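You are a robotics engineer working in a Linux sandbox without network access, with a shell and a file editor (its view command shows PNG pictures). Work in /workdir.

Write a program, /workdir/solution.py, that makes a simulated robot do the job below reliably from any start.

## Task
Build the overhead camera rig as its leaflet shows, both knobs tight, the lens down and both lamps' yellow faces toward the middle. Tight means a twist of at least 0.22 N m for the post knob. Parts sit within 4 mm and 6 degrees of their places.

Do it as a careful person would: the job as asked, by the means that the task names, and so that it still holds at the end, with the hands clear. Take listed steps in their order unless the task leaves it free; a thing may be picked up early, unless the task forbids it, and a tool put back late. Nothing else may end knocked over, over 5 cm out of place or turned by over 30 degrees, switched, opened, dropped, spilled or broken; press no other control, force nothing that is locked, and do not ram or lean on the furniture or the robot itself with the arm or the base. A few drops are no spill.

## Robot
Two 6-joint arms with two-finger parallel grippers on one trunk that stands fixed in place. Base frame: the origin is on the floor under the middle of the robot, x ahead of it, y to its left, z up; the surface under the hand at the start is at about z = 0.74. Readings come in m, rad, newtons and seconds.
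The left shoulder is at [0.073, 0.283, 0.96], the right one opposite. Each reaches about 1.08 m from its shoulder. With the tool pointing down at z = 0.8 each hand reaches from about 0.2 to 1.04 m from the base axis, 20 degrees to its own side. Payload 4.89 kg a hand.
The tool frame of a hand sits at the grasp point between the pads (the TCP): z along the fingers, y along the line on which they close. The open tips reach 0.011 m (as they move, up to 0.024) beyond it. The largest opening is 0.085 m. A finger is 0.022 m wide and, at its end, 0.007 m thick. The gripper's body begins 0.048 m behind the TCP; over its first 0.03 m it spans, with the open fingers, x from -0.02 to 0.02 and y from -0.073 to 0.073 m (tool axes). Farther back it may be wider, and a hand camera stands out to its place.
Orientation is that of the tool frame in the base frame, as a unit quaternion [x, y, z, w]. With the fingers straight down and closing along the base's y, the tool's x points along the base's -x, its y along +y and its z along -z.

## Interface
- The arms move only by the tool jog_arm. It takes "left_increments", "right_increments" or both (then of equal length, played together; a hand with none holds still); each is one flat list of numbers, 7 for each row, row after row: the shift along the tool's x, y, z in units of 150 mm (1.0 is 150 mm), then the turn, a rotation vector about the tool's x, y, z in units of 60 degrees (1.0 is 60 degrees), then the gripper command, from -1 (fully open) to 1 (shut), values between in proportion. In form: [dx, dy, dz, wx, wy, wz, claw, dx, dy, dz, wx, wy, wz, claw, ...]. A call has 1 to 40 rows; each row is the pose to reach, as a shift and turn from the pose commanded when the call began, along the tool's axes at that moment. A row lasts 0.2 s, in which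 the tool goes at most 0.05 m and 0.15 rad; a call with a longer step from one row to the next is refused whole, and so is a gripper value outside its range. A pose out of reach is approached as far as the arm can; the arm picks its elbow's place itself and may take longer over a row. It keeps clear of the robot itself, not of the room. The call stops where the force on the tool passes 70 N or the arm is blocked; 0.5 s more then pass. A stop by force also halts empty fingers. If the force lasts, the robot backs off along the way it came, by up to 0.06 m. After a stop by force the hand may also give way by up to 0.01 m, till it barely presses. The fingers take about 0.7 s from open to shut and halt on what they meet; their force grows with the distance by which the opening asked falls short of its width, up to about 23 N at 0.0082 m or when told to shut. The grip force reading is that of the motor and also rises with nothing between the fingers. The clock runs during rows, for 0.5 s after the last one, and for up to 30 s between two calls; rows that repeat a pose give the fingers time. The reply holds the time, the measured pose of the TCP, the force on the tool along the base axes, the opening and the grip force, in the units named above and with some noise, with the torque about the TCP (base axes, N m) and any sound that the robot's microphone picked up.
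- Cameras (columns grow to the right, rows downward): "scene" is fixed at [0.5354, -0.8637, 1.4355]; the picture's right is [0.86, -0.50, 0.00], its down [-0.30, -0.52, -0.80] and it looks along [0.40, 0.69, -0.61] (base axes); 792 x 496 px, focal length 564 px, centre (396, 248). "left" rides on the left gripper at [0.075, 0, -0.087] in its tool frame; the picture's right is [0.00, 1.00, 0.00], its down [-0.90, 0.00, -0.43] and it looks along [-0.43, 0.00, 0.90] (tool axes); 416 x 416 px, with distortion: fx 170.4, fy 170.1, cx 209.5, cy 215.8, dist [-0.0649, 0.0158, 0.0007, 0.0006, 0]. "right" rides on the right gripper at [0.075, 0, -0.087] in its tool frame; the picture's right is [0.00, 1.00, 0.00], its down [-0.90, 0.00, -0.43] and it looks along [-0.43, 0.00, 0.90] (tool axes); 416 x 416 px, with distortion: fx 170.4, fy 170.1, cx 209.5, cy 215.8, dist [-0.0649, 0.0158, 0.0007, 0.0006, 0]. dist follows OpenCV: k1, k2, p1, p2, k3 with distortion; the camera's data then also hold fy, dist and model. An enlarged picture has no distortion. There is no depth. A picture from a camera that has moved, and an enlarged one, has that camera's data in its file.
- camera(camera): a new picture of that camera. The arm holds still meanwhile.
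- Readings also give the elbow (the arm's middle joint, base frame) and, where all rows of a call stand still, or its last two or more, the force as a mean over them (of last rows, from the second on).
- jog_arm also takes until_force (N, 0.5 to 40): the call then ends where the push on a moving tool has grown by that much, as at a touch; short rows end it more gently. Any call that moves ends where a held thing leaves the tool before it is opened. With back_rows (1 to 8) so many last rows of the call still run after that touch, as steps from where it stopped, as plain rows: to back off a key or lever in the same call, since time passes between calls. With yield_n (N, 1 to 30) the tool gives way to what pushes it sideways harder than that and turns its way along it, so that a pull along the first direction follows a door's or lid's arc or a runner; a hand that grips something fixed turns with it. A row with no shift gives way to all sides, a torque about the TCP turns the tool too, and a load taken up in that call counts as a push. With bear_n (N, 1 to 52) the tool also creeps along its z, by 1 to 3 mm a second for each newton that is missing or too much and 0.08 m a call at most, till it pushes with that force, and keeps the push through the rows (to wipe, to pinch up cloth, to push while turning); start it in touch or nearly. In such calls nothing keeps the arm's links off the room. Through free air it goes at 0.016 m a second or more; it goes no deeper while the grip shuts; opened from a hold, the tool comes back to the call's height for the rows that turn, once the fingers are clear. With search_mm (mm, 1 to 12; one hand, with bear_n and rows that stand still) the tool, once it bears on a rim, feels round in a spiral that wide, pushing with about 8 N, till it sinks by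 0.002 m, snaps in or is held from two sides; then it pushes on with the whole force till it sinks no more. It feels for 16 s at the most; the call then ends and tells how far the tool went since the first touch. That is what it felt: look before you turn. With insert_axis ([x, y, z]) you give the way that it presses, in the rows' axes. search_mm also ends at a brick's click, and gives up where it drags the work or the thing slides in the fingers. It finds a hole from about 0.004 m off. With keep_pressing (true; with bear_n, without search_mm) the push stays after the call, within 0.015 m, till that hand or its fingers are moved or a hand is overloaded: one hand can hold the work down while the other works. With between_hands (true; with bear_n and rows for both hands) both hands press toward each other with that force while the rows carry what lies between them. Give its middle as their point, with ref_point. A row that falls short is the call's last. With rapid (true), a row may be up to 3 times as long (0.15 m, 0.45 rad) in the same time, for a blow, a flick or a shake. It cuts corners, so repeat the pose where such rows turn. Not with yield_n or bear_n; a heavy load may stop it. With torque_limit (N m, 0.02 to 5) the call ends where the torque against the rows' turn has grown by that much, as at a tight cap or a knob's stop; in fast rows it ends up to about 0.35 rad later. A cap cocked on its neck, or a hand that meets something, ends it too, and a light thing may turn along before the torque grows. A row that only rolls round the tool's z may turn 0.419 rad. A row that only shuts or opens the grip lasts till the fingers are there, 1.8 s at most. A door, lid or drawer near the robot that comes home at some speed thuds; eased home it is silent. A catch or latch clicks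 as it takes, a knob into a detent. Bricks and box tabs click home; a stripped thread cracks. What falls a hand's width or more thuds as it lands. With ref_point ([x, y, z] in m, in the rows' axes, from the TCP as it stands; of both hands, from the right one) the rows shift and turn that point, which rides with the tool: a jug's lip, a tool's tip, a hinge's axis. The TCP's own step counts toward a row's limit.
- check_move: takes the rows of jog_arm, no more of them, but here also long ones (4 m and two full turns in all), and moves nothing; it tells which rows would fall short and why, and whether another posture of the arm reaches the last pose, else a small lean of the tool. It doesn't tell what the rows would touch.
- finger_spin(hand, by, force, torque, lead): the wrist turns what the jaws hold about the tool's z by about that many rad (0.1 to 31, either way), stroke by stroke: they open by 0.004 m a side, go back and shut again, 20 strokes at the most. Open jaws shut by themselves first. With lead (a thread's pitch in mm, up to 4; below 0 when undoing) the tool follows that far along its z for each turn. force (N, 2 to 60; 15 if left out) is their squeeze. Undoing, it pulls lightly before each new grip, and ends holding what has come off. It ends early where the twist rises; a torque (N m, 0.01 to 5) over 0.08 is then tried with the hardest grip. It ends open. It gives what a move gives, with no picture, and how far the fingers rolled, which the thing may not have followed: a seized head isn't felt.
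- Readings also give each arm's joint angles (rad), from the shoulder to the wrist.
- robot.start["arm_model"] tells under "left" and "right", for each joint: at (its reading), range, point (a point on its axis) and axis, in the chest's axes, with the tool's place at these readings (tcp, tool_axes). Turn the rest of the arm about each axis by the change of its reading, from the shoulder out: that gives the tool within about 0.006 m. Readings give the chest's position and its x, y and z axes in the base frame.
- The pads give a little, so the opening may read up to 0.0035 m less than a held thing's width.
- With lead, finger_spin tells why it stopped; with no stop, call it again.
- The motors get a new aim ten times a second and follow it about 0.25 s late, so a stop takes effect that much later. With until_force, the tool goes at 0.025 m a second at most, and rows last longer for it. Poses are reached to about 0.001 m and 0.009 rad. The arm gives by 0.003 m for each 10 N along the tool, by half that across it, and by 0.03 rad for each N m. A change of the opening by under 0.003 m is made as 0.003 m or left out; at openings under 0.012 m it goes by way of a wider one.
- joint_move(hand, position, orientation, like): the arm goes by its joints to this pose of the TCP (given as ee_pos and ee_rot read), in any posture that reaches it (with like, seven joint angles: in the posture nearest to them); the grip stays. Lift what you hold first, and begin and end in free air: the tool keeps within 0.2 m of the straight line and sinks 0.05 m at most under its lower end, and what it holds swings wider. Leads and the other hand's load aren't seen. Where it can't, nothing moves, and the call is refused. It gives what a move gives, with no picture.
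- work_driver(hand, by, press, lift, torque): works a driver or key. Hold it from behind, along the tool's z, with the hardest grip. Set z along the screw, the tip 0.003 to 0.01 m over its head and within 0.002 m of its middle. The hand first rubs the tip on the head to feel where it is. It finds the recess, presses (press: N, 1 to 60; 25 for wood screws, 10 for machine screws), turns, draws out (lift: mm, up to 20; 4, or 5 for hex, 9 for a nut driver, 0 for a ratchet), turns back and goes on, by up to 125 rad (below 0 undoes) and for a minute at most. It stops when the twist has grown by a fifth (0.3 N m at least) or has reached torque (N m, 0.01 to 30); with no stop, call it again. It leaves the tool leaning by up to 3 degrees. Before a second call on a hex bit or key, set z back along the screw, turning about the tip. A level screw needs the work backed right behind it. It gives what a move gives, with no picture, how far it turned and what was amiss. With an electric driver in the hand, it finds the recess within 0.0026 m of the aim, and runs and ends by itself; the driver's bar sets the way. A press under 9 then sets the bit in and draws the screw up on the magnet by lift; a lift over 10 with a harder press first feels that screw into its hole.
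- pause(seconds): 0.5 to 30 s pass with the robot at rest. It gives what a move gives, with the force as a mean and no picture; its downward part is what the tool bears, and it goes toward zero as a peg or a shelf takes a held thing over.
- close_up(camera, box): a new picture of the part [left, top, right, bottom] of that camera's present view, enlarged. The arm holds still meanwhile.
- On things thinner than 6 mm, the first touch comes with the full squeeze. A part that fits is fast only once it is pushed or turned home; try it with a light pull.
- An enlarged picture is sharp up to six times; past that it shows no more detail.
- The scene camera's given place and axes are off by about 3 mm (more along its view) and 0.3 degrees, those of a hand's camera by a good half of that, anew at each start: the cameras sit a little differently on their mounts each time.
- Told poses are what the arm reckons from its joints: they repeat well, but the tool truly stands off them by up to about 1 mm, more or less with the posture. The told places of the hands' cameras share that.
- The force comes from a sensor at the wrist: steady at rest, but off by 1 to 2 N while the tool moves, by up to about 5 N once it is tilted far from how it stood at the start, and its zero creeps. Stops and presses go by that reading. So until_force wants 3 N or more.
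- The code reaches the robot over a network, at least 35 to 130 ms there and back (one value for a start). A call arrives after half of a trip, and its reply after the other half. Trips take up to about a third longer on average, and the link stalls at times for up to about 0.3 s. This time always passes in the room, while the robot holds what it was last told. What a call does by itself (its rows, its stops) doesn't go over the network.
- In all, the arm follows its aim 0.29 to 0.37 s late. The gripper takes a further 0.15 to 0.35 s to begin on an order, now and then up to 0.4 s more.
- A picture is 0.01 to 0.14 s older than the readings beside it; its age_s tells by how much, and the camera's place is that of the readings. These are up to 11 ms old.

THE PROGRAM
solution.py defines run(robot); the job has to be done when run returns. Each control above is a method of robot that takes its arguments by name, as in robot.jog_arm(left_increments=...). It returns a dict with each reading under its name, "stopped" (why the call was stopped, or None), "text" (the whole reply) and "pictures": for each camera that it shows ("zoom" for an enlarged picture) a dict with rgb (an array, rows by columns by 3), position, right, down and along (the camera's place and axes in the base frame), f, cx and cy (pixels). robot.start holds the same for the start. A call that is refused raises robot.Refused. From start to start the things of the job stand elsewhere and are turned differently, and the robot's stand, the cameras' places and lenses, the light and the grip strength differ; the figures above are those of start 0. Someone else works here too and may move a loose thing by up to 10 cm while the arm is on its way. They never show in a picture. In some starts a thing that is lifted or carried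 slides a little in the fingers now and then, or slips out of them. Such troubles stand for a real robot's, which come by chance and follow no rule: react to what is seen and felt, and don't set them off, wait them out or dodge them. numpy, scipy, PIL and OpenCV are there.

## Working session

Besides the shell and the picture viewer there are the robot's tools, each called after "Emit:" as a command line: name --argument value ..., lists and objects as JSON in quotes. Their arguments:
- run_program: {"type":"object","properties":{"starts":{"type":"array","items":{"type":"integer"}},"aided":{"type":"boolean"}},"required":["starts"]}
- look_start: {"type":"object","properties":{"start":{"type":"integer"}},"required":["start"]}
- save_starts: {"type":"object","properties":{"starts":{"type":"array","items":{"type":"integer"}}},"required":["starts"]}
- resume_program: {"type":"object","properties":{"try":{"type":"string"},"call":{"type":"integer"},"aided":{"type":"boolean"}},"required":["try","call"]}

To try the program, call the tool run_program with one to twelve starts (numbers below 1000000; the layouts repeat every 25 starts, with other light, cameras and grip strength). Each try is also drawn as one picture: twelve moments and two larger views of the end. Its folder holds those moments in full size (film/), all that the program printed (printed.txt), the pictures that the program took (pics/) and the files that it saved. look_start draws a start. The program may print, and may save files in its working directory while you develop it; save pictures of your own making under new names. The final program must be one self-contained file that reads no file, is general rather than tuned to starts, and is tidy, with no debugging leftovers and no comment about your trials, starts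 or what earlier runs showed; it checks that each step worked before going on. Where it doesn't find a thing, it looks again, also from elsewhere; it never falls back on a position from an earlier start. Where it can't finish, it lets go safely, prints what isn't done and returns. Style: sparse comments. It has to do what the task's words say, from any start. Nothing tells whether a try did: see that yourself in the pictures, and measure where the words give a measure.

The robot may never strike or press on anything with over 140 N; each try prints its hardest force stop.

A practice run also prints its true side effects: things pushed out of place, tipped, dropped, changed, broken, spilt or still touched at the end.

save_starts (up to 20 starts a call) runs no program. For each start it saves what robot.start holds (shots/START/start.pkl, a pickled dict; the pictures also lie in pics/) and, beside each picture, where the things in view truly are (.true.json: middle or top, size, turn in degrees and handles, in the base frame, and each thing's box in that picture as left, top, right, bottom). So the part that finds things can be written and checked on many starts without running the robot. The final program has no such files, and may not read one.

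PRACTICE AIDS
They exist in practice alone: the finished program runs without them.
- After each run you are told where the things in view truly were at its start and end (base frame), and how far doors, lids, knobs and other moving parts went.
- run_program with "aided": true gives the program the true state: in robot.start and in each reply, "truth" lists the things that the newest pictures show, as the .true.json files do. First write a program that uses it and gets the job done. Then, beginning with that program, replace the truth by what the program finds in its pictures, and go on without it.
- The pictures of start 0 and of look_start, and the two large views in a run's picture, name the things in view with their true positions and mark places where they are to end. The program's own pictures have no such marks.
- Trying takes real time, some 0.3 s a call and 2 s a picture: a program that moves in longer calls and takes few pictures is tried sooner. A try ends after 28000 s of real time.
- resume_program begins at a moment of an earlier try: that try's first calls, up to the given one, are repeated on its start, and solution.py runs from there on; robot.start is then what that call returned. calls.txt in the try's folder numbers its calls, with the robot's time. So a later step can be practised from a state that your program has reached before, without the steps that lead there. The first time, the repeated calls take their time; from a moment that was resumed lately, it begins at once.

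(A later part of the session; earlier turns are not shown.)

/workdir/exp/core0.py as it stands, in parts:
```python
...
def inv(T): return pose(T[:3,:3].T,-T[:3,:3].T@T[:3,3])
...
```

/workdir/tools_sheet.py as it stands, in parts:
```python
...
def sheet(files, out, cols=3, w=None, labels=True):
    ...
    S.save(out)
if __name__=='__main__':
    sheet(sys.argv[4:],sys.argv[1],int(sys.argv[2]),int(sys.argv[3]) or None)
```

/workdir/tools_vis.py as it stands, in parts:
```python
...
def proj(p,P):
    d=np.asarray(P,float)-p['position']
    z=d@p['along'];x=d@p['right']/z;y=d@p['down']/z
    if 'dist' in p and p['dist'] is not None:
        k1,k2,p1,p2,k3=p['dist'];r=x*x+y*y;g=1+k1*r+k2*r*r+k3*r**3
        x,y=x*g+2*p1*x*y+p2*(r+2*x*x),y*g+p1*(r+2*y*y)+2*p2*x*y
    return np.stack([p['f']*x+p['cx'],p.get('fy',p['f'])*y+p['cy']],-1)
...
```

View /workdir/pics/a.png

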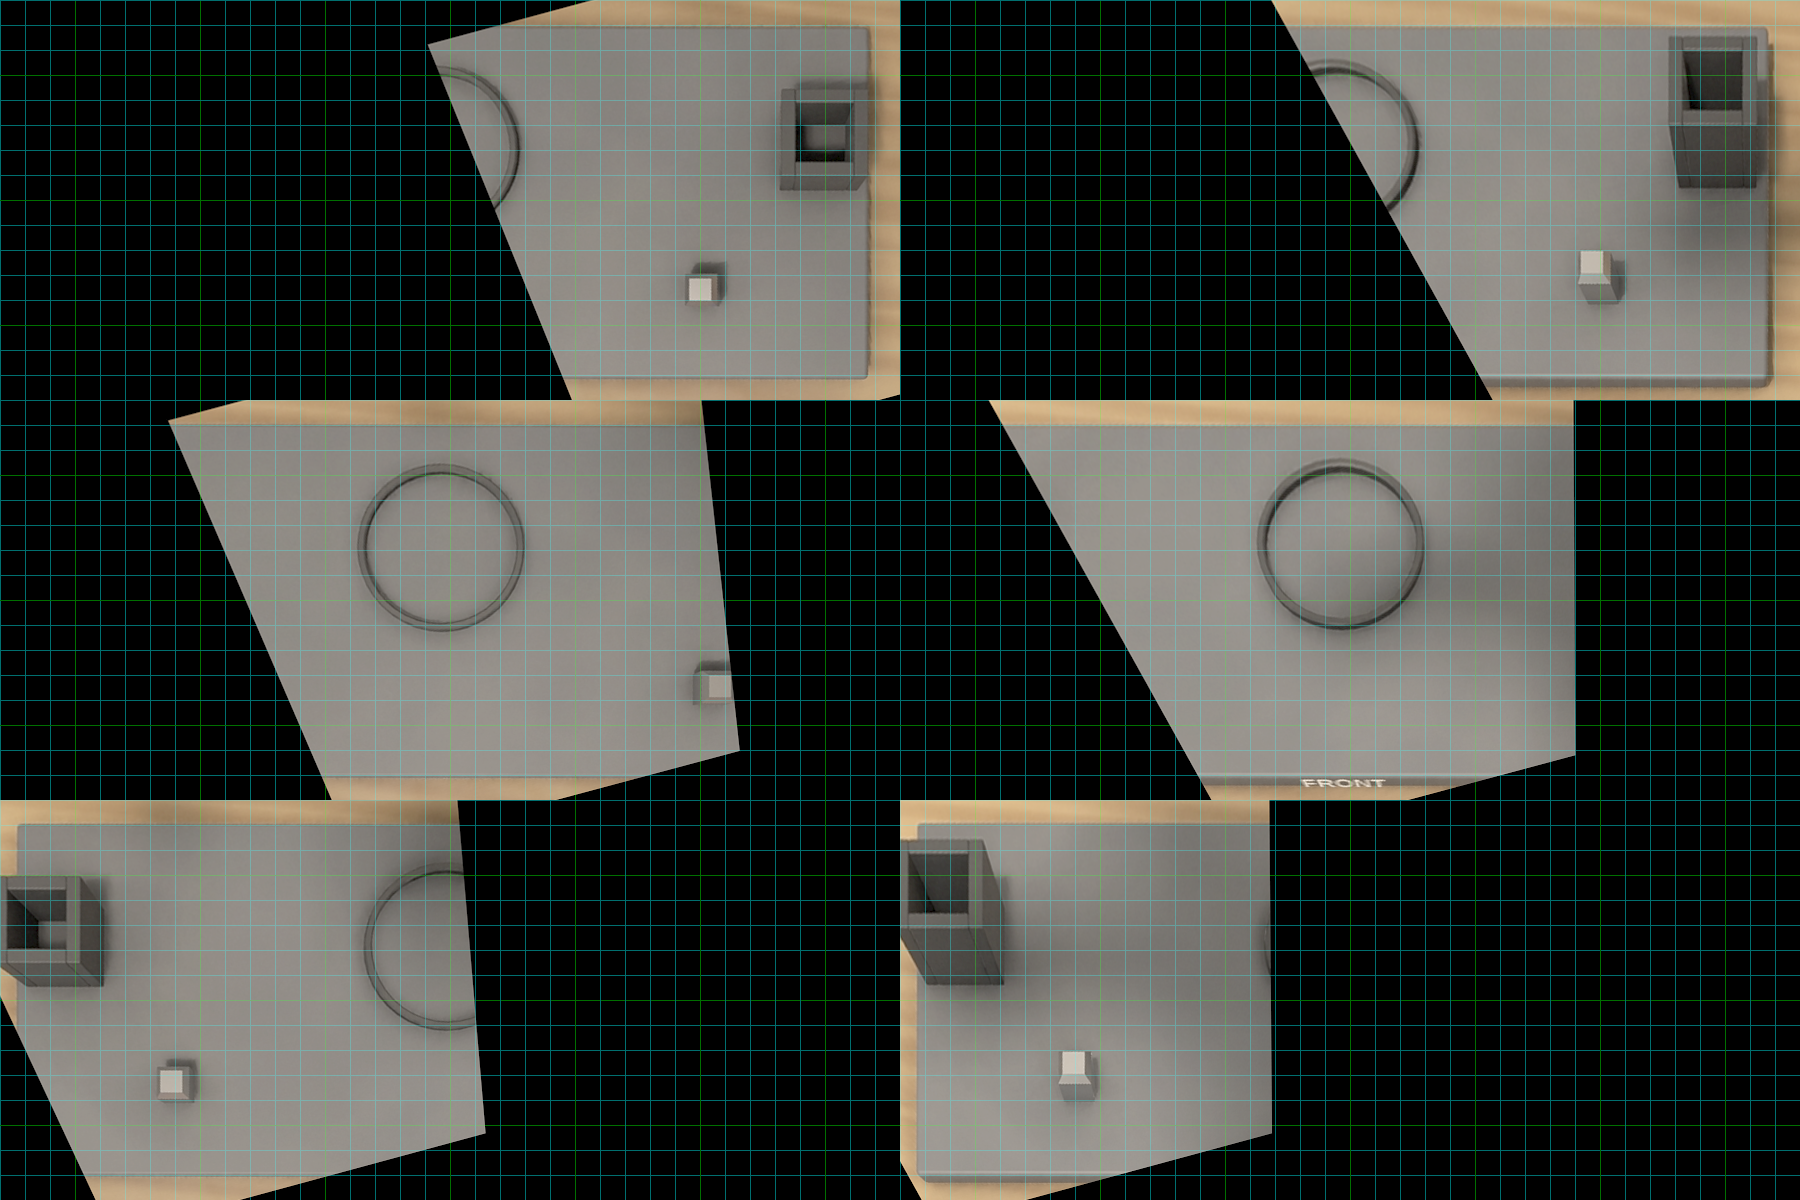

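View /workdir/pics/b.png

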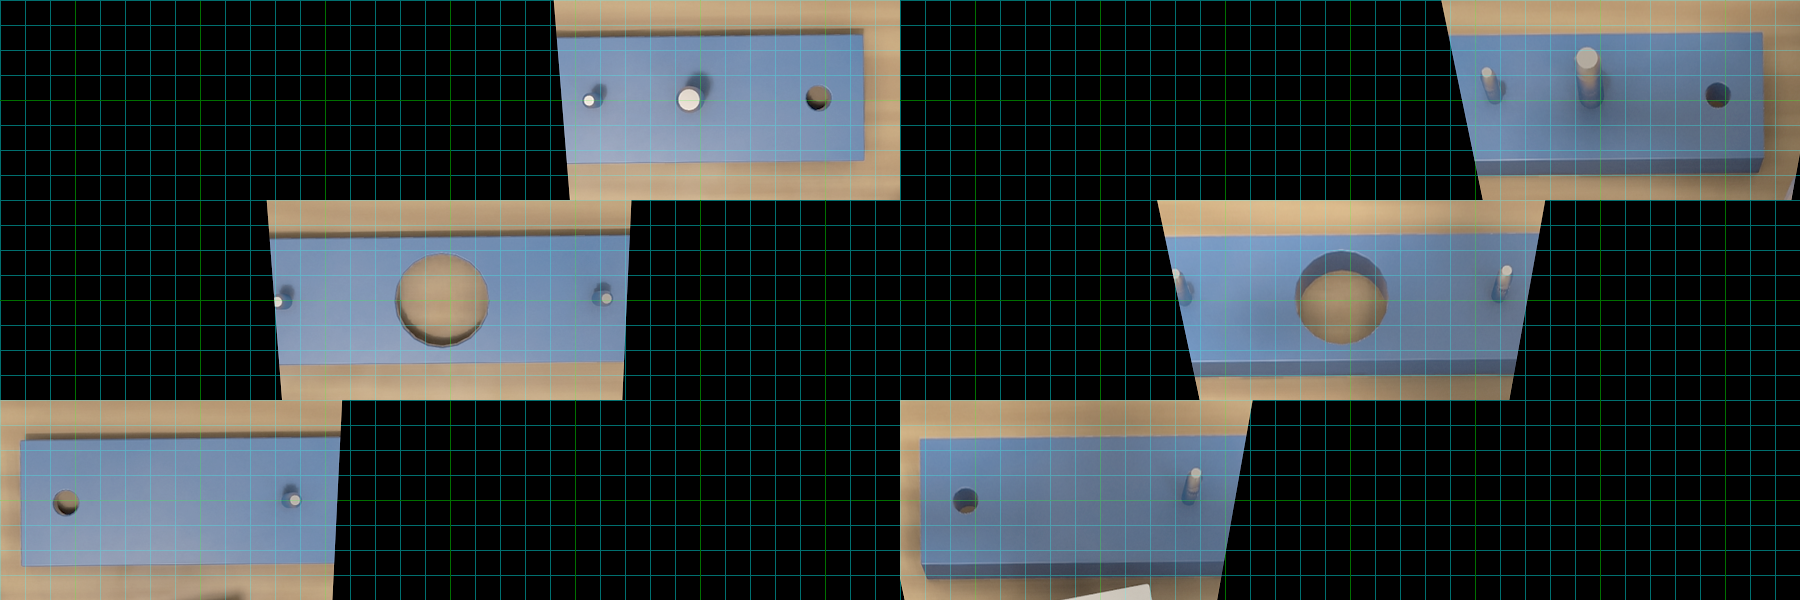

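```bash
cd /workdir
cat > src/10_geometry.py <<'EOF'
"""Builds the overhead camera rig in the order of its leaflet."""
import itertools
from dataclasses import dataclass, field

import cv2
import numpy as np
from scipy import ndimage
from scipy.spatial import ConvexHull
from scipy.spatial.transform import Rotation

MM = 0.001
DEG = np.pi / 180
TABLE = 0.74
HANDS = ("left", "right")
X, Y, Z = np.eye(3)


# ---------------------------------------------------------------- geometry

def rot(vector):
    return Rotation.from_rotvec(vector).as_matrix()


def rotvec(matrix):
    return Rotation.from_matrix(matrix).as_rotvec()


def pose(R=None, p=(0, 0, 0)):
    T = np.eye(4)
    if R is not None:
        T[:3, :3] = R
    T[:3, 3] = p
    return T


def flat(x, y, z=0.0, yaw=0.0):
    return pose(rot(Z * yaw), (x, y, z))


def inverse(T):
    out = np.zeros_like(T)
    out[..., :3, :3] = np.swapaxes(T[..., :3, :3], -1, -2)
    out[..., :3, 3] = -np.einsum("...ij,...j->...i", out[..., :3, :3], T[..., :3, 3])
    out[..., 3, 3] = 1
    return out


def apply(T, points):
    return np.asarray(points) @ np.swapaxes(T[..., :3, :3], -1, -2) + (T[:3, 3] if T.ndim == 2 else T[..., None, :3, 3])


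def shifted(T, offset):
    out = np.array(T)
    out[..., :3, 3] += offset
    return out


def twist(six):
    six = np.asarray(six, float)
    out = np.broadcast_to(np.eye(4), six.shape[:-1] + (4, 4)).copy()
    out[..., :3, :3] = rot(six[..., 3:])
    out[..., :3, 3] = six[..., :3]
    return out


def untwist(T):
    return np.concatenate([T[..., :3, 3], rotvec(T[..., :3, :3])], axis=-1)


def yaw_of(T):
    return np.arctan2(T[1, 0], T[0, 0])


def wrap(angle):
    return (angle + np.pi) % (2 * np.pi) - np.pi


def norm(v):
    return np.linalg.norm(v, axis=-1)


def unit(v):
    return v / np.maximum(norm(v), 1e-12)[..., None]


def angle_between(a, b):
    return np.arccos(np.clip(np.sum(unit(a) * unit(b), axis=-1), -1, 1))
EOF
cat > src/20_shape.py <<'EOF'


# ---------------------------------------------------------------- shapes (made in mm, kept in m)

def circle(radius, z, x=0.0, y=0.0, n=40):
    a = np.arange(n) * 2 * np.pi / n
    return np.stack([x + radius * np.cos(a), y + radius * np.sin(a), np.full(n, float(z))], axis=1)


def rectangle(hx, hy, z, x=0.0, y=0.0):
    return np.array([[x + i * hx, y + j * hy, z] for i, j in ((1, 1), (-1, 1), (-1, -1), (1, -1))], float)


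class Solid:
    def __init__(self, corners, rounded=False):
        self.corners = np.asarray(corners, float) * MM
        self.rounded = rounded
        planes = ConvexHull(self.corners).equations
        self.planes = planes[np.unique(planes.round(5), axis=0, return_index=True)[1]]
        self.middle = (self.corners.min(0) + self.corners.max(0)) / 2
        self.radius = norm(self.corners - self.middle).max()

    def hides(self, eye, points, skin):
        rays = points - eye
        along = np.clip(rays @ (self.middle - eye) / np.sum(rays * rays, axis=1), 0, 1)
        near = np.flatnonzero(norm(eye + along[:, None] * rays - self.middle) < self.radius + abs(skin))
        hidden = np.zeros(len(points), bool)
        if len(near):
            start = self.planes[:, :3] @ eye + self.planes[:, 3] + skin
            slope = rays[near] @ self.planes[:, :3].T
            slope[np.abs(slope) < 1e-9] = 1e-9
            t = -start / slope
            hidden[near] = np.where(slope < 0, t, 0).max(1) < np.where(slope > 0, t, 1).min(1).clip(max=1)
        return hidden


class Shape:
    """Convex solids, which hide and collide, and the sharp or painted edges that pictures show."""

    def __init__(self):
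        self.solids = []
        self.points = np.zeros((0, 3))
        self.tangents = np.zeros((0, 3))

    def line(self, corners, closed=True, step=1.2):
        corners = np.asarray(corners, float)
        if closed:
            corners = np.vstack([corners, corners[:1]])
        run = np.concatenate([[0], np.cumsum(norm(np.diff(corners, axis=0)))])
        count = max(2, int(run[-1] / step))
        at = (np.arange(count) + 0.5) * run[-1] / count
        k = np.searchsorted(run, at) - 1
        tangents = unit(corners[k + 1] - corners[k])
        self.points = np.vstack([self.points, (corners[k] + tangents * (at - run[k])[:, None]) * MM])
        self.tangents = np.vstack([self.tangents, tangents])
        return self

    def prism(self, *rings, edges=True):
        self.solids.append(Solid(np.vstack(rings)))
        if edges:
            for ring in rings:
                self.line(ring)
            for corners in zip(*rings):
                self.line(corners, closed=False)
        return self

    def box(self, hx, hy, z0, z1, x=0.0, y=0.0, edges=True):
        return self.prism(rectangle(hx, hy, z0, x, y), rectangle(hx, hy, z1, x, y), edges=edges)

    def soft_box(self, hx, hy, z0, z1, r):
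        steps = np.linspace(0, np.pi / 2, 4)
        octant = np.unique(np.round([[np.cos(a) * np.cos(b), np.sin(a) * np.cos(b), np.sin(b)]
                                     for a in steps for b in steps], 6), axis=0)
        corner = octant * r + [hx - r, hy - r, (z1 - z0) / 2 - r]
        corners = np.vstack([corner * s for s in itertools.product((-1, 1), repeat=3)])
        self.solids.append(Solid(corners + [0, 0, (z0 + z1) / 2], rounded=True))
        return self

    def lathe(self, profile, x=0.0, y=0.0, n=40):
        self.solids.append(Solid(np.vstack([circle(r, z, x, y, n) for r, z in profile]), rounded=True))
        return self

    def edges(self, eye):
        """Edge points and their tangents for an eye in the shape's frame, outlines included."""
        points, tangents = [self.points], [self.tangents]
        for solid in self.solids:
            if not solid.rounded:
                continue
            ahead = unit(solid.middle - eye)
            across = unit(np.cross(ahead, X if abs(ahead[0]) < 0.8 else Y))
            rays = solid.corners - eye
            seen = rays @ np.stack([across, np.cross(ahead, across)], axis=1) / (rays @ ahead)[:, None]
            hull = solid.corners[cv2.convexHull((seen * 1000).astype(np.float32), returnPoints=False)[:, 0]]
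            outline = Shape().line(hull / MM)
            points.append(outline.points)
            tangents.append(outline.tangents)
        return np.vstack(points), np.vstack(tangents)

    def hides(self, eye, points, skin=0.3 * MM):
        hidden = np.zeros(len(points), bool)
        for solid in self.solids:
            hidden |= solid.hides(eye, points, skin)
        return hidden

    @property
    def corners(self):
        return np.vstack([solid.corners for solid in self.solids])
EOF
cat > src/40_fit.py <<'EOF'


# ---------------------------------------------------------------- pictures and edge fitting

class View:
    def __init__(self, picture, camera, correction=None, blinds=()):
        self.camera = camera
        self.rgb = np.ascontiguousarray(picture["rgb"])
        axes = np.stack([picture["right"], picture["down"], picture["along"]], axis=1)
        self.told = pose(Rotation.from_matrix(axes).as_matrix(), picture["position"])
        self.T = self.told if correction is None else self.told @ correction
        self.f = np.array([picture["f"], picture.get("fy") or picture["f"]])
        self.centre = np.array([picture["cx"], picture["cy"]]) - 0.5
        self.dist = picture.get("dist")
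        self.size = np.array(self.rgb.shape[1::-1])
        self.blinds = list(blinds)
        self.cache = {}

    @property
    def eye(self):
        return self.T[:3, 3]

    def project(self, points):
        local = (points - self.eye) @ self.T[:3, :3]
        xy = np.clip(local[..., :2] / np.maximum(local[..., 2:], 1e-3), -2.5, 2.5)
        if self.dist is not None:
            k1, k2, p1, p2, k3 = self.dist
            x, y = xy[..., 0], xy[..., 1]
            r = x * x + y * y
            gain = 1 + r * (k1 + r * (k2 + r * k3))
            xy = np.stack([x * gain + 2 * p1 * x * y + p2 * (r + 2 * x * x),
                           y * gain + p1 * (r + 2 * y * y) + 2 * p2 * x * y], axis=-1)
        return xy * self.f + self.centre

    def inside(self, uv, margin=2):
        return np.all((uv >= margin) & (uv <= self.size - 1 - margin), axis=-1)

    def hidden(self, points, bodies=()):
        out = np.zeros(len(points), bool)
        for shape, T in [*self.blinds, *bodies]:
            back = inverse(T)
            out |= shape.hides(apply(back, self.eye), apply(back, points), skin=-0.5 * MM)
        return out

    def smooth(self, blur):
        if blur not in self.cache:
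            self.cache[blur] = cv2.GaussianBlur(self.rgb.astype(np.float32), (0, 0), blur)
        return self.cache[blur]

    def slopes(self, blur):
        """The colour gradient's tensor, scaled so that a clear edge gives about one."""
        if ("slopes", blur) not in self.cache:
            image = np.log(self.smooth(blur) + 25)
            gx, gy = (cv2.Sobel(image, cv2.CV_32F, *d, scale=blur / 8 / 0.12) for d in ((1, 0), (0, 1)))
            tensor = np.dstack([(gx * gx).sum(2), (gx * gy).sum(2), (gy * gy).sum(2)])
            power = tensor[..., 0] + tensor[..., 2]
            self.cache["slopes", blur] = tensor / (power + 1)[..., None]
        return self.cache["slopes", blur]


def sample(image, uv):
    grid = np.asarray(uv, np.float32).reshape(-1, 2)
    padded = np.zeros((-(-len(grid) // 256) * 256, 2), np.float32)
    padded[:len(grid)] = grid
    out = cv2.remap(image, padded.reshape(-1, 256, 2), None, cv2.INTER_LINEAR, borderMode=cv2.BORDER_REPLICATE)
    return out.reshape(-1, *image.shape[2:])[:len(grid)].reshape(uv.shape[:-1] + image.shape[2:])


def visible_edges(shape, T, view, others=(), most=500):
    eye = apply(inverse(T), view.eye)
    points, tangents = shape.edges(eye)
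    keep = view.inside(view.project(apply(T, points)), 4) & (norm(np.cross(tangents, unit(points - eye))) > 0.3)
    points, tangents = points[keep], tangents[keep]
    stride = 1 + len(points) // (2 * most)
    points, tangents = points[::stride], tangents[::stride]
    keep = ~shape.hides(eye, points) & ~view.hidden(apply(T, points), others)
    return points[keep], tangents[keep]


def project_edges(view, T, points, tangents):
    uv = view.project(apply(T, points))
    run = unit(view.project(apply(T, points + tangents * 0.2 * MM)) - uv)
    return uv, np.stack([-run[..., 1], run[..., 0]], axis=-1)


def edge_peaks(view, uv, normals, reach):
    """Offsets along the normals at which the colour steps, and how clear each step is (0 to 1)."""
    offsets = np.arange(-reach - 2, reach + 3, dtype=float)
    lines = uv[:, None] + offsets[:, None] * normals[:, None]
    side = np.stack([normals[:, 1], -normals[:, 0]], axis=1)[:, None]
    profile = sum(sample(view.smooth(0.6), lines + side * s) for s in (-1.5, 0, 1.5)) / 3
    step = norm(profile[:, 2:] - profile[:, :-2])
    before, here, after = step[:, :-2], step[:, 1:-1], step[:, 2:]
    peak = (here >= before) & (here > after) & view.inside(lines[:, 2:-2], 1)
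    where = offsets[2:-2] + 0.5 * (before - after) / np.minimum(before - 2 * here + after, -1e-6)
    contrast = np.maximum(here - 4, 0) / (profile[:, 2:-2].mean(2) + 40)
    return np.where(peak, where, 0), peak * contrast ** 2 / (contrast ** 2 + 0.13 ** 2)


def match_edges(view, uv, normals, spread):
    where, clear = edge_peaks(view, uv, normals, int(2.5 * spread) + 1)
    weight = clear * np.exp(-0.5 * (where / spread) ** 2)
    best = weight.argmax(1)[:, None]
    return np.take_along_axis(where, best, 1)[:, 0], np.take_along_axis(weight, best, 1)[:, 0]


def edge_jacobian(view, points, normals, frame):
    """Pixels along the normals for each small twist of the points in the given frame."""
    uv = view.project(points)
    pull = np.stack([np.sum((view.project(points + d * 1e-5) - uv) * normals, axis=1) / 1e-5
                     for d in frame[:3, :3].T], axis=1)
    return np.hstack([pull, np.cross(apply(inverse(frame), points), pull)])


@dataclass
class Fit:
    T: np.ndarray
    score: float = 0.0
    count: int = 0
    sigma: np.ndarray = field(default_factory=lambda: np.ones(6))


def scan_edges(shape, T, views, frame, spans, others=(), keep=3):
    """The poses on a grid of twists in the frame whose edges lie best on the pictures' edges."""
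    size = norm(apply(inverse(frame) @ T, shape.corners)).max()
    step = max(1.2 * MM, max(spans[:3]) / 7)
    steps = [step] * 3 + [step / size * 1.5] * 3
    axes = [np.linspace(-span, span, 2 * min(int(np.ceil(span / s)), 9) + 1) for span, s in zip(spans, steps)]
    grid = np.stack(np.meshgrid(*axes, indexing="ij"), axis=-1)
    poses = frame @ twist(grid.reshape(-1, 6)) @ inverse(frame) @ T
    total = np.zeros(len(poses))
    for view in views:
        points, tangents = visible_edges(shape, T, view, others, most=110)
        if len(points) < 8:
            continue
        pixels = step * view.f[0] / norm(apply(T, points).mean(0) - view.eye)
        uv, n = project_edges(view, poses, points, tangents)
        t = sample(view.slopes(float(np.clip(round(pixels * 0.6), 1, 6))), uv)
        lie = t[..., 0] * n[..., 0] ** 2 + 2 * t[..., 1] * n[..., 0] * n[..., 1] + t[..., 2] * n[..., 1] ** 2
        total += np.sum(lie ** 2 / (t[..., 0] + t[..., 2] + 1e-6) * view.inside(uv), axis=1)
    cube = total.reshape(grid.shape[:-1])
    tops = np.flatnonzero(cube == ndimage.maximum_filter(cube, 3))
    tops = tops[np.argsort(-total[tops])[:keep]]
    return poses[tops[total[tops] >= 0.75 * total[tops[0]]]]


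def refine_edges(shape, T, views, frame, sigmas, others=(), prior=None, spreads=(4, 3, 2, 1.5, 1.2, 1.0)):
    """Least squares on the edges; sigmas say how far each twist in the frame may stray from the prior pose."""
    prior = T if prior is None else prior
    stiff = 1 / np.asarray(sigmas, float) ** 2
    normal, score, count = np.diag(stiff), 0.0, 0
    for turn, spread in enumerate(spreads):
        if turn % 2 == 0:
            edges = [visible_edges(shape, T, view, others) for view in views]
        normal = np.diag(stiff)
        push = -stiff * untwist(inverse(frame) @ T @ inverse(prior) @ frame)
        score, count = 0.0, 0
        for view, (points, tangents) in zip(views, edges):
            if len(points) < 4:
                continue
            uv, normals = project_edges(view, T, points, tangents)
            offset, weight = match_edges(view, uv, normals, spread)
            J = edge_jacobian(view, apply(T, points), normals, frame)
            normal += 0.25 * J.T @ (J * weight[:, None])
            push += 0.25 * J.T @ (offset * weight)
            score, count = score + weight.sum(), count + len(weight)
        T = frame @ twist(np.linalg.solve(normal, push)) @ inverse(frame) @ T
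    return Fit(T, score / max(count, 1), count, np.sqrt(np.diag(np.linalg.inv(normal))))


def fit_edges(shape, T, views, frame, spans, sigmas, others=()):
    starts = scan_edges(shape, T, views, frame, spans, others) if max(spans) > 0 else [T]
    return max((refine_edges(shape, start, views, frame, sigmas, others, T) for start in starts),
               key=lambda fit: fit.score)
EOF
cat > dev_dims.py <<'EOF'
# offline: fit dimensions, object poses and camera corrections jointly
import numpy as np, pickle, sys
for f in ('10_geometry','20_shape','40_fit'): exec(open(f'/workdir/src/{f}.py').read())
from scipy.optimize import least_squares
from scipy.spatial import cKDTree
def star(d,z,inset=0):
    a=np.arange(60)*2*np.pi/60; r=d['r0']+d['r1']*np.cos(5*a)+d['r2']*np.cos(10*a)-inset
    return np.stack([r*np.cos(a),r*np.sin(a),np.full(60,z)],1)
def m_base(d):
    s=Shape().soft_box(170,70,0,d['h'],d['r'])
    for k in (-1,1):
        s.box(d['so'],d['so'],d['h'],d['sh'],k*d['sx'],d['sy']).line(rectangle(d['si'],d['si'],d['sh'],k*d['sx'],d['sy']))
        s.prism(*[rectangle(w,w,z,k*d['px'],d['py']) for w,z in((d['pw'],d['h']),(d['pw'],d['p1']),(d['pt'],d['p2']))])
    s.line(circle(d['ri'],d['rh'],0,d['sy'])).line(circle(d['ro'],d['rh'],0,d['sy']))
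    return s
def m_bar(d):
    s=Shape().box(168,d['w'],0,d['h']).line(circle(d['rc'],d['h']))
    for k in (-1,1):
        s.line(circle(d['rh'],d['h'],k*d['hx']))
        s.lathe([(d['pr'],d['h']),(d['pr'],d['ph']-2),(d['pt'],d['ph'])],k*d['px'],n=16).line(circle(d['pt'],d['ph'],k*d['px']))
    s.lathe([(d['mr'],d['h']),(d['mr'],d['mh']-2),(d['mt'],d['mh'])],d['mx'],n=16).line(circle(d['mt'],d['mh'],d['mx']))
    return s
def m_lamp(d):
    s=Shape().soft_box(d['x'],d['y'],d['z0'],d['z1'],d['r']).box(d['f'],d['f'],0,d['z0'])
    for hx,z0,z1 in((d['ax'],d['a0'],d['a1']),(d['bx'],d['b0'],d['b1'])):
        s.line([[hx,-d['dy'],z0],[hx,-d['dy'],z1],[-hx,-d['dy'],z1],[-hx,-d['dy'],z0]])
    return s
def m_hood(d): return Shape().box(d['x'],d['y'],0,d['z'])
def m_post(d):
    return Shape().prism(rectangle(d['c'],d['c'],0),rectangle(d['w'],d['w'],d['ch']),rectangle(d['w'],d['w'],d['l'])).lathe([(d['sr'],d['l']),(d['sr'],d['t']-1.5),(d['sr']-1.3,d['t'])],n=16)
def m_cradle(d):
    s=Shape().box(d['x'],d['y'],0,d['h']).line(circle(d['rc'],d['h']))
    for k in(-1,1): s.box(d['ww'],d['y'],d['h'],d['wh'],k*d['wx']).line(circle(d['rh'],d['h'],k*d['hx']))
    return s
def m_camera(d):
    s=Shape().soft_box(d['x'],d['y'],d['z0'],d['z1'],d['r']).lathe([(d['l'],0),(d['l'],d['z0'])])
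    return s.line(rectangle(d['sw'],d['sh'],d['z1']+.1,d['sx'])).line(circle(d['wr'],d['z1']+.1,d['wx'],d['wy'])).line(circle(d['rr'],d['z1']+.1,d['wx'],d['ry']))
def m_mic(d):
    return Shape().lathe([(d['r'],0),(d['r'],d['h'])]).lathe([(d['s'],d['h']),(d['s'],d['c']),(d['t'],d['z'])]).line(circle(d['t'],d['z'])).line(circle(d['s'],d['h']))
def m_wind(d):
    return Shape().lathe([(d['r'],0)]+[(d['r']*np.cos(a)**d['e'],d['h']+(d['z']-d['h'])*np.sin(a)) for a in np.linspace(0,1.45,7)])
def m_dish(d):
    return Shape().lathe([(d['f'],0),(d['f'],d['fh']),(d['m'],15),(d['r'],d['z']-1),(d['r']-.5,d['z'])],n=48).line(circle(d['i'],d['z']))
def m_knob(d):
    s=Shape().lathe([(d['hr'],0),(d['hr'],d['z0'])]).line(star(d,d['z']-.4)).line(star(d,d['z0']))
    s.prism(star(d,d['z0'],1.5),star(d,d['z']-.5,1.5),edges=False)
    return s
D=dict(base=dict(h=10,r=2,so=15.5,si=10.5,sh=40,sx=150,sy=20,px=105,py=-35,pw=6,pt=4.2,p1=21,p2=24,ri=30,ro=33,rh=13),
 bar=dict(w=25,h=10,rc=18.5,rh=5,hx=150,pr=3,ph=22,pt=2,px=62,mr=5,mh=28,mt=4,mx=100),
 lamp=dict(x=25,y=12.5,z0=18,z1=82,r=3,f=12,ax=22,a0=52,a1=76,bx=20,b0=28,b1=40,dy=13),
 hood=dict(x=29,y=17,z=33),post=dict(c=8,w=10,ch=3,l=172,t=192,sr=4),
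 cradle=dict(x=70,y=25,h=8,rc=18.5,ww=2.5,wh=20,wx=51,rh=3.8,hx=62),
 camera=dict(x=47,y=28,z0=20,z1=52,r=3,l=16,sw=31,sh=23,sx=-11,wr=8.5,wx=33,wy=-10,rr=4,ry=14),
 mic=dict(r=12.7,h=20,s=9,c=62,t=7,z=66),wind=dict(r=18,h=28,z=42,e=1),dish=dict(f=28,fh=5,m=38,r=44,z=31,i=41),
 knob=dict(r0=17.5,r1=2,r2=0,z=21,z0=12,hr=10))
M={k:globals()['m_'+k] for k in D}
def draw(view,shape,T,scale=2,others=()):
    im=cv2.resize((255*(view.rgb/255.)**0.7).astype(np.uint8),None,fx=scale,fy=scale,interpolation=cv2.INTER_CUBIC)
    P,t=visible_edges(shape,T,view,others)
    if len(P)==0: return im
    uv,n=project_edges(view,T,P,t);o,w=match_edges(view,uv,n,1.0)
    for (u,v),ww in zip((uv+.5)*scale-.5,w): cv2.circle(im,(int(round(u*8)),int(round(v*8))),8,(0,255,0) if ww>.4 else (255,0,255),-1,cv2.LINE_AA,3)
    return im
def joint(objs,views,corr,spreads=(5,4,3,2,1.5,1,1)):
    """objs: name->(T, view idx list); corr: cam->6vec; every view has a small error of its own"""
    ve={i:np.zeros(6) for o in objs.values() for i in o[1]}
    def setv(i): views[i].T=views[i].told@twist(corr[views[i].camera])@twist(ve[i])
    for sp in spreads:
        idx={};n=0
        for c in corr: idx['c',c]=n;n+=6
        for i in ve: idx['v',i]=n;n+=6
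        for k in objs: idx['o',k]=n;n+=6; idx['d',k]=n;n+=len(D[k])
        A=np.zeros((n,n));b=np.zeros(n)
        def prior(o,sig,val):
            s=1/np.asarray(sig,float)**2;r=np.arange(o,o+len(s));A[r,r]+=s;b[r]-=s*val
        for c in corr: prior(idx['c',c],[2e-3]*3+[3e-3]*3,corr[c])
        for i in ve: prior(idx['v',i],[2e-4]*3+[5e-4]*3,ve[i]);setv(i)
        for k,(T,vi) in objs.items():
            fr=pose(None,T[:3,3])
            prior(idx['o',k],[.01,.01,1e-6,1e-6,1e-6,.1],np.zeros(6)); prior(idx['d',k],[0.03 if p=='e' else 0.7 for p in D[k]],np.zeros(len(D[k])))
            s=M[k](D[k]);alt=[M[k]({**D[k],p:D[k][p]+(.002 if p=='e' else .02)}) for p in D[k]]
            for i in vi:
                v=views[i];P,t=visible_edges(s,T,v,most=900)
                if len(P)<5: continue
                uv,nn=project_edges(v,T,P,t);o,w=match_edges(v,uv,nn,sp)
                J=np.zeros((len(P),n));W=apply(T,P)
                J[:,idx['o',k]:idx['o',k]+6]=edge_jacobian(v,W,nn,fr)
                Jc=-edge_jacobian(v,W,nn,v.T);J[:,idx['c',v.camera]:idx['c',v.camera]+6]=Jc;J[:,idx['v',i]:idx['v',i]+6]=Jc
                eye=apply(inverse(T),v.eye)
                for j,(p,a) in enumerate(zip(D[k],alt)):
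                    P2,t2=a.edges(eye);q=cKDTree(np.hstack([P2,np.abs(t2)*2e-3])).query(np.hstack([P,np.abs(t)*2e-3]))[1]
                    P3=P2[q]+t2[q]*np.sum((P-P2[q])*t2[q],1)[:,None]
                    g=np.sum((v.project(apply(T,P3))-uv)*nn,1)/(.002 if p=='e' else .02)
                    J[:,idx['d',k]+j]=np.where(np.abs(g)<(60 if p=='e' else 12),g,0)
                A+=.5*J.T@(J*w[:,None]);b+=.5*J.T@(o*w)
        x=np.linalg.solve(A,b)
        for c in corr: corr[c]=corr[c]+x[idx['c',c]:idx['c',c]+6]
        for i in ve: ve[i]=ve[i]+x[idx['v',i]:idx['v',i]+6]
        for k,(T,vi) in objs.items():
            fr=pose(None,T[:3,3]);objs[k]=(fr@twist(x[idx['o',k]:idx['o',k]+6])@inverse(fr)@T,vi)
            for j,p in enumerate(D[k]): D[k][p]+=x[idx['d',k]+j]
    for i in ve: setv(i)
    return ve
if __name__=='__main__':
    L=pickle.load(open('runs/003_start0/log.pkl','rb'))
    views=[View(p,p['cam']) for p in L]
    def F(x,y,a): return flat(x,y,.74,a*DEG)
    lying=flat(.822,.334,.75,-1*DEG)@pose(rot(Y*np.pi/2))@pose(None,(0,0,-.096))
    objs=dict(base=(F(.876,-.072,-85),range(42,48)),bar=(F(.734,-.086,-91),range(36,42)),lamp=(F(.773,.418,-16),range(6,10)),hood=(F(.778,.182,-72),range(10,13)),
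      post=(lying,range(13,19)),cradle=(F(.806,-.387,-137),range(19,22)),camera=(F(.671,-.353,-86),range(22,26)),mic=(F(.662,-.257,0),range(26,29)),
      wind=(F(.851,-.515,0),range(29,32)),dish=(F(1.042,-.393,0),[32,33]),knob=(F(1.044,-.184,-145),[34,35]))
    for k,(T,vi) in objs.items():
        f=fit_edges(M[k](D[k]),T,[views[i] for i in vi],pose(None,T[:3,3]),[.005,.005,0,0,0,.65 if k=='knob' else 0],[.01,.01,.002,1e-5,1e-5,1 if k=='knob' else .02])
        T=f.T.copy();T[2,3]=objs[k][0][2,3];objs[k]=(T,vi);print(k,round(f.score,2),f.count,np.round(f.T[:3,3],4))
    corr={'left':np.zeros(6),'right':np.zeros(6)}
    ve=joint(objs,views,corr,(8,6,5,4,3,2,1.5,1,1))
    print({c:np.round(v*1000,2) for c,v in corr.items()}, np.round(np.std(list(ve.values()),0)*1000,2))
    for k in D: print(k,np.round(objs[k][0][:3,3],4),round(yaw_of(objs[k][0])/DEG,1),{p:round(float(v),1) for p,v in D[k].items()})
    from tools_sheet import sheet
    sel=dict(base=[43,44,47],bar=[37],lamp=[8,9],hood=[11],post=[16,18],cradle=[21],camera=[24,25],mic=[27],wind=[30],dish=[33],knob=[35])
    sheet([draw(views[i],M[k](D[k]),objs[k][0]) for k in sel for i in sel[k]],'pics/a.png',4,500)
    pickle.dump((D,objs,corr),open('dims.pkl','wb'))
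EOF
time python3 dev_dims.py
```

```text
base 0.52 4066 [ 0.8757 -0.0685  0.7417]
bar 0.69 2414 [ 0.7342 -0.0824  0.7395]
lamp 0.39 1451 [0.7727 0.4181 0.7387]
hood 0.53 778 [0.7782 0.183  0.7379]
post 0.61 1574 [0.7249 0.3347 0.7492]
cradle 0.54 1281 [ 0.8066 -0.384   0.7398]
camera 0.4 2156 [ 0.6718 -0.3491  0.7392]
mic 0.46 680 [ 0.6615 -0.2541  0.7405]
wind 0.41 389 [ 0.8515 -0.5118  0.7399]
dish 0.32 882 [ 1.0419 -0.3894  0.7406]
knob 0.48 352 [ 1.0446 -0.1802  0.7395]
{'left': array([ 0.77,  1.96,  1.74,  3.63, -2.04,  0.47]), 'right': array([-2.06, -0.6 ,  2.28, -0.39, -0.88,  3.23])} [0.08 0.11 0.14 0.18 0.16 0.11]
base [ 0.8764 -0.0706  0.74  ] -85.3 {'h': 11.7, 'r': 2.6, 'so': 15.3, 'si': 10.5, 'sh': 39.0, 'sx': 149.9, 'sy': 19.8, 'px': 104.9, 'py': -35.1, 'pw': 6.0, 'pt': 4.1, 'p1': 24.0, 'p2': 27.2, 'ri': 29.4, 'ro': 32.7, 'rh': 12.1}
bar [ 0.7343 -0.0845  0.74  ] -90.6 {'w': 24.9, 'h': 9.3, 'rc': 18.5, 'rh': 5.0, 'hx': 150.1, 'pr': 3.0, 'ph': 21.5, 'pt': 1.8, 'px': 62.1, 'mr': 3.5, 'mh': 27.6, 'mt': 3.8, 'mx': 100.1}
lamp [0.773  0.4182 0.74  ] -15.9 {'x': 24.9, 'y': 13.0, 'z0': 18.5, 'z1': 81.9, 'r': 2.9, 'f': 12.8, 'ax': 22.1, 'a0': 53.1, 'a1': 78.3, 'bx': 20.1, 'b0': 29.5, 'b1': 41.8, 'dy': 13.1}
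hood [0.7787 0.183  0.74  ] -72.4 {'x': 28.7, 'y': 16.7, 'z': 32.1}
post [0.7262 0.335  0.75  ] -174.2 {'c': 8.0, 'w': 10.1, 'ch': 3.1, 'l': 169.8, 't': 190.8, 'sr': 3.8}
cradle [ 0.8068 -0.3862  0.74  ] -137.3 {'x': 69.8, 'y': 24.8, 'h': 7.5, 'rc': 18.4, 'ww': 2.2, 'wh': 19.0, 'wx': 50.4, 'rh': 3.7, 'hx': 62.0}
camera [ 0.6722 -0.3512  0.74  ] -85.6 {'x': 46.9, 'y': 27.9, 'z0': 21.1, 'z1': 50.7, 'r': 4.0, 'l': 17.1, 'sw': 30.7, 'sh': 22.5, 'sx': -11.7, 'wr': 8.3, 'wx': 33.6, 'wy': -9.4, 'rr': 3.9, 'ry': 15.3}
mic [ 0.6621 -0.2563  0.74  ] 0.8 {'r': 12.9, 'h': 19.8, 's': 9.0, 'c': 60.5, 't': 7.0, 'z': 65.5}
wind [ 0.8517 -0.514   0.74  ] -1.5 {'r': 17.9, 'h': 27.4, 'z': 41.9, 'e': 1.0}
dish [ 1.0427 -0.3916  0.74  ] -1.0 {'f': 26.9, 'fh': 5.0, 'm': 39.3, 'r': 43.9, 'z': 31.2, 'i': 42.0}
knob [ 1.045  -0.1824  0.74  ] -144.5 {'r0': 17.7, 'r1': 2.2, 'r2': 0.0, 'z': 20.2, 'z0': 12.8, 'hr': 10.1}
real	0m12.541s
user	0m18.850s
sys	0m0.630s
```

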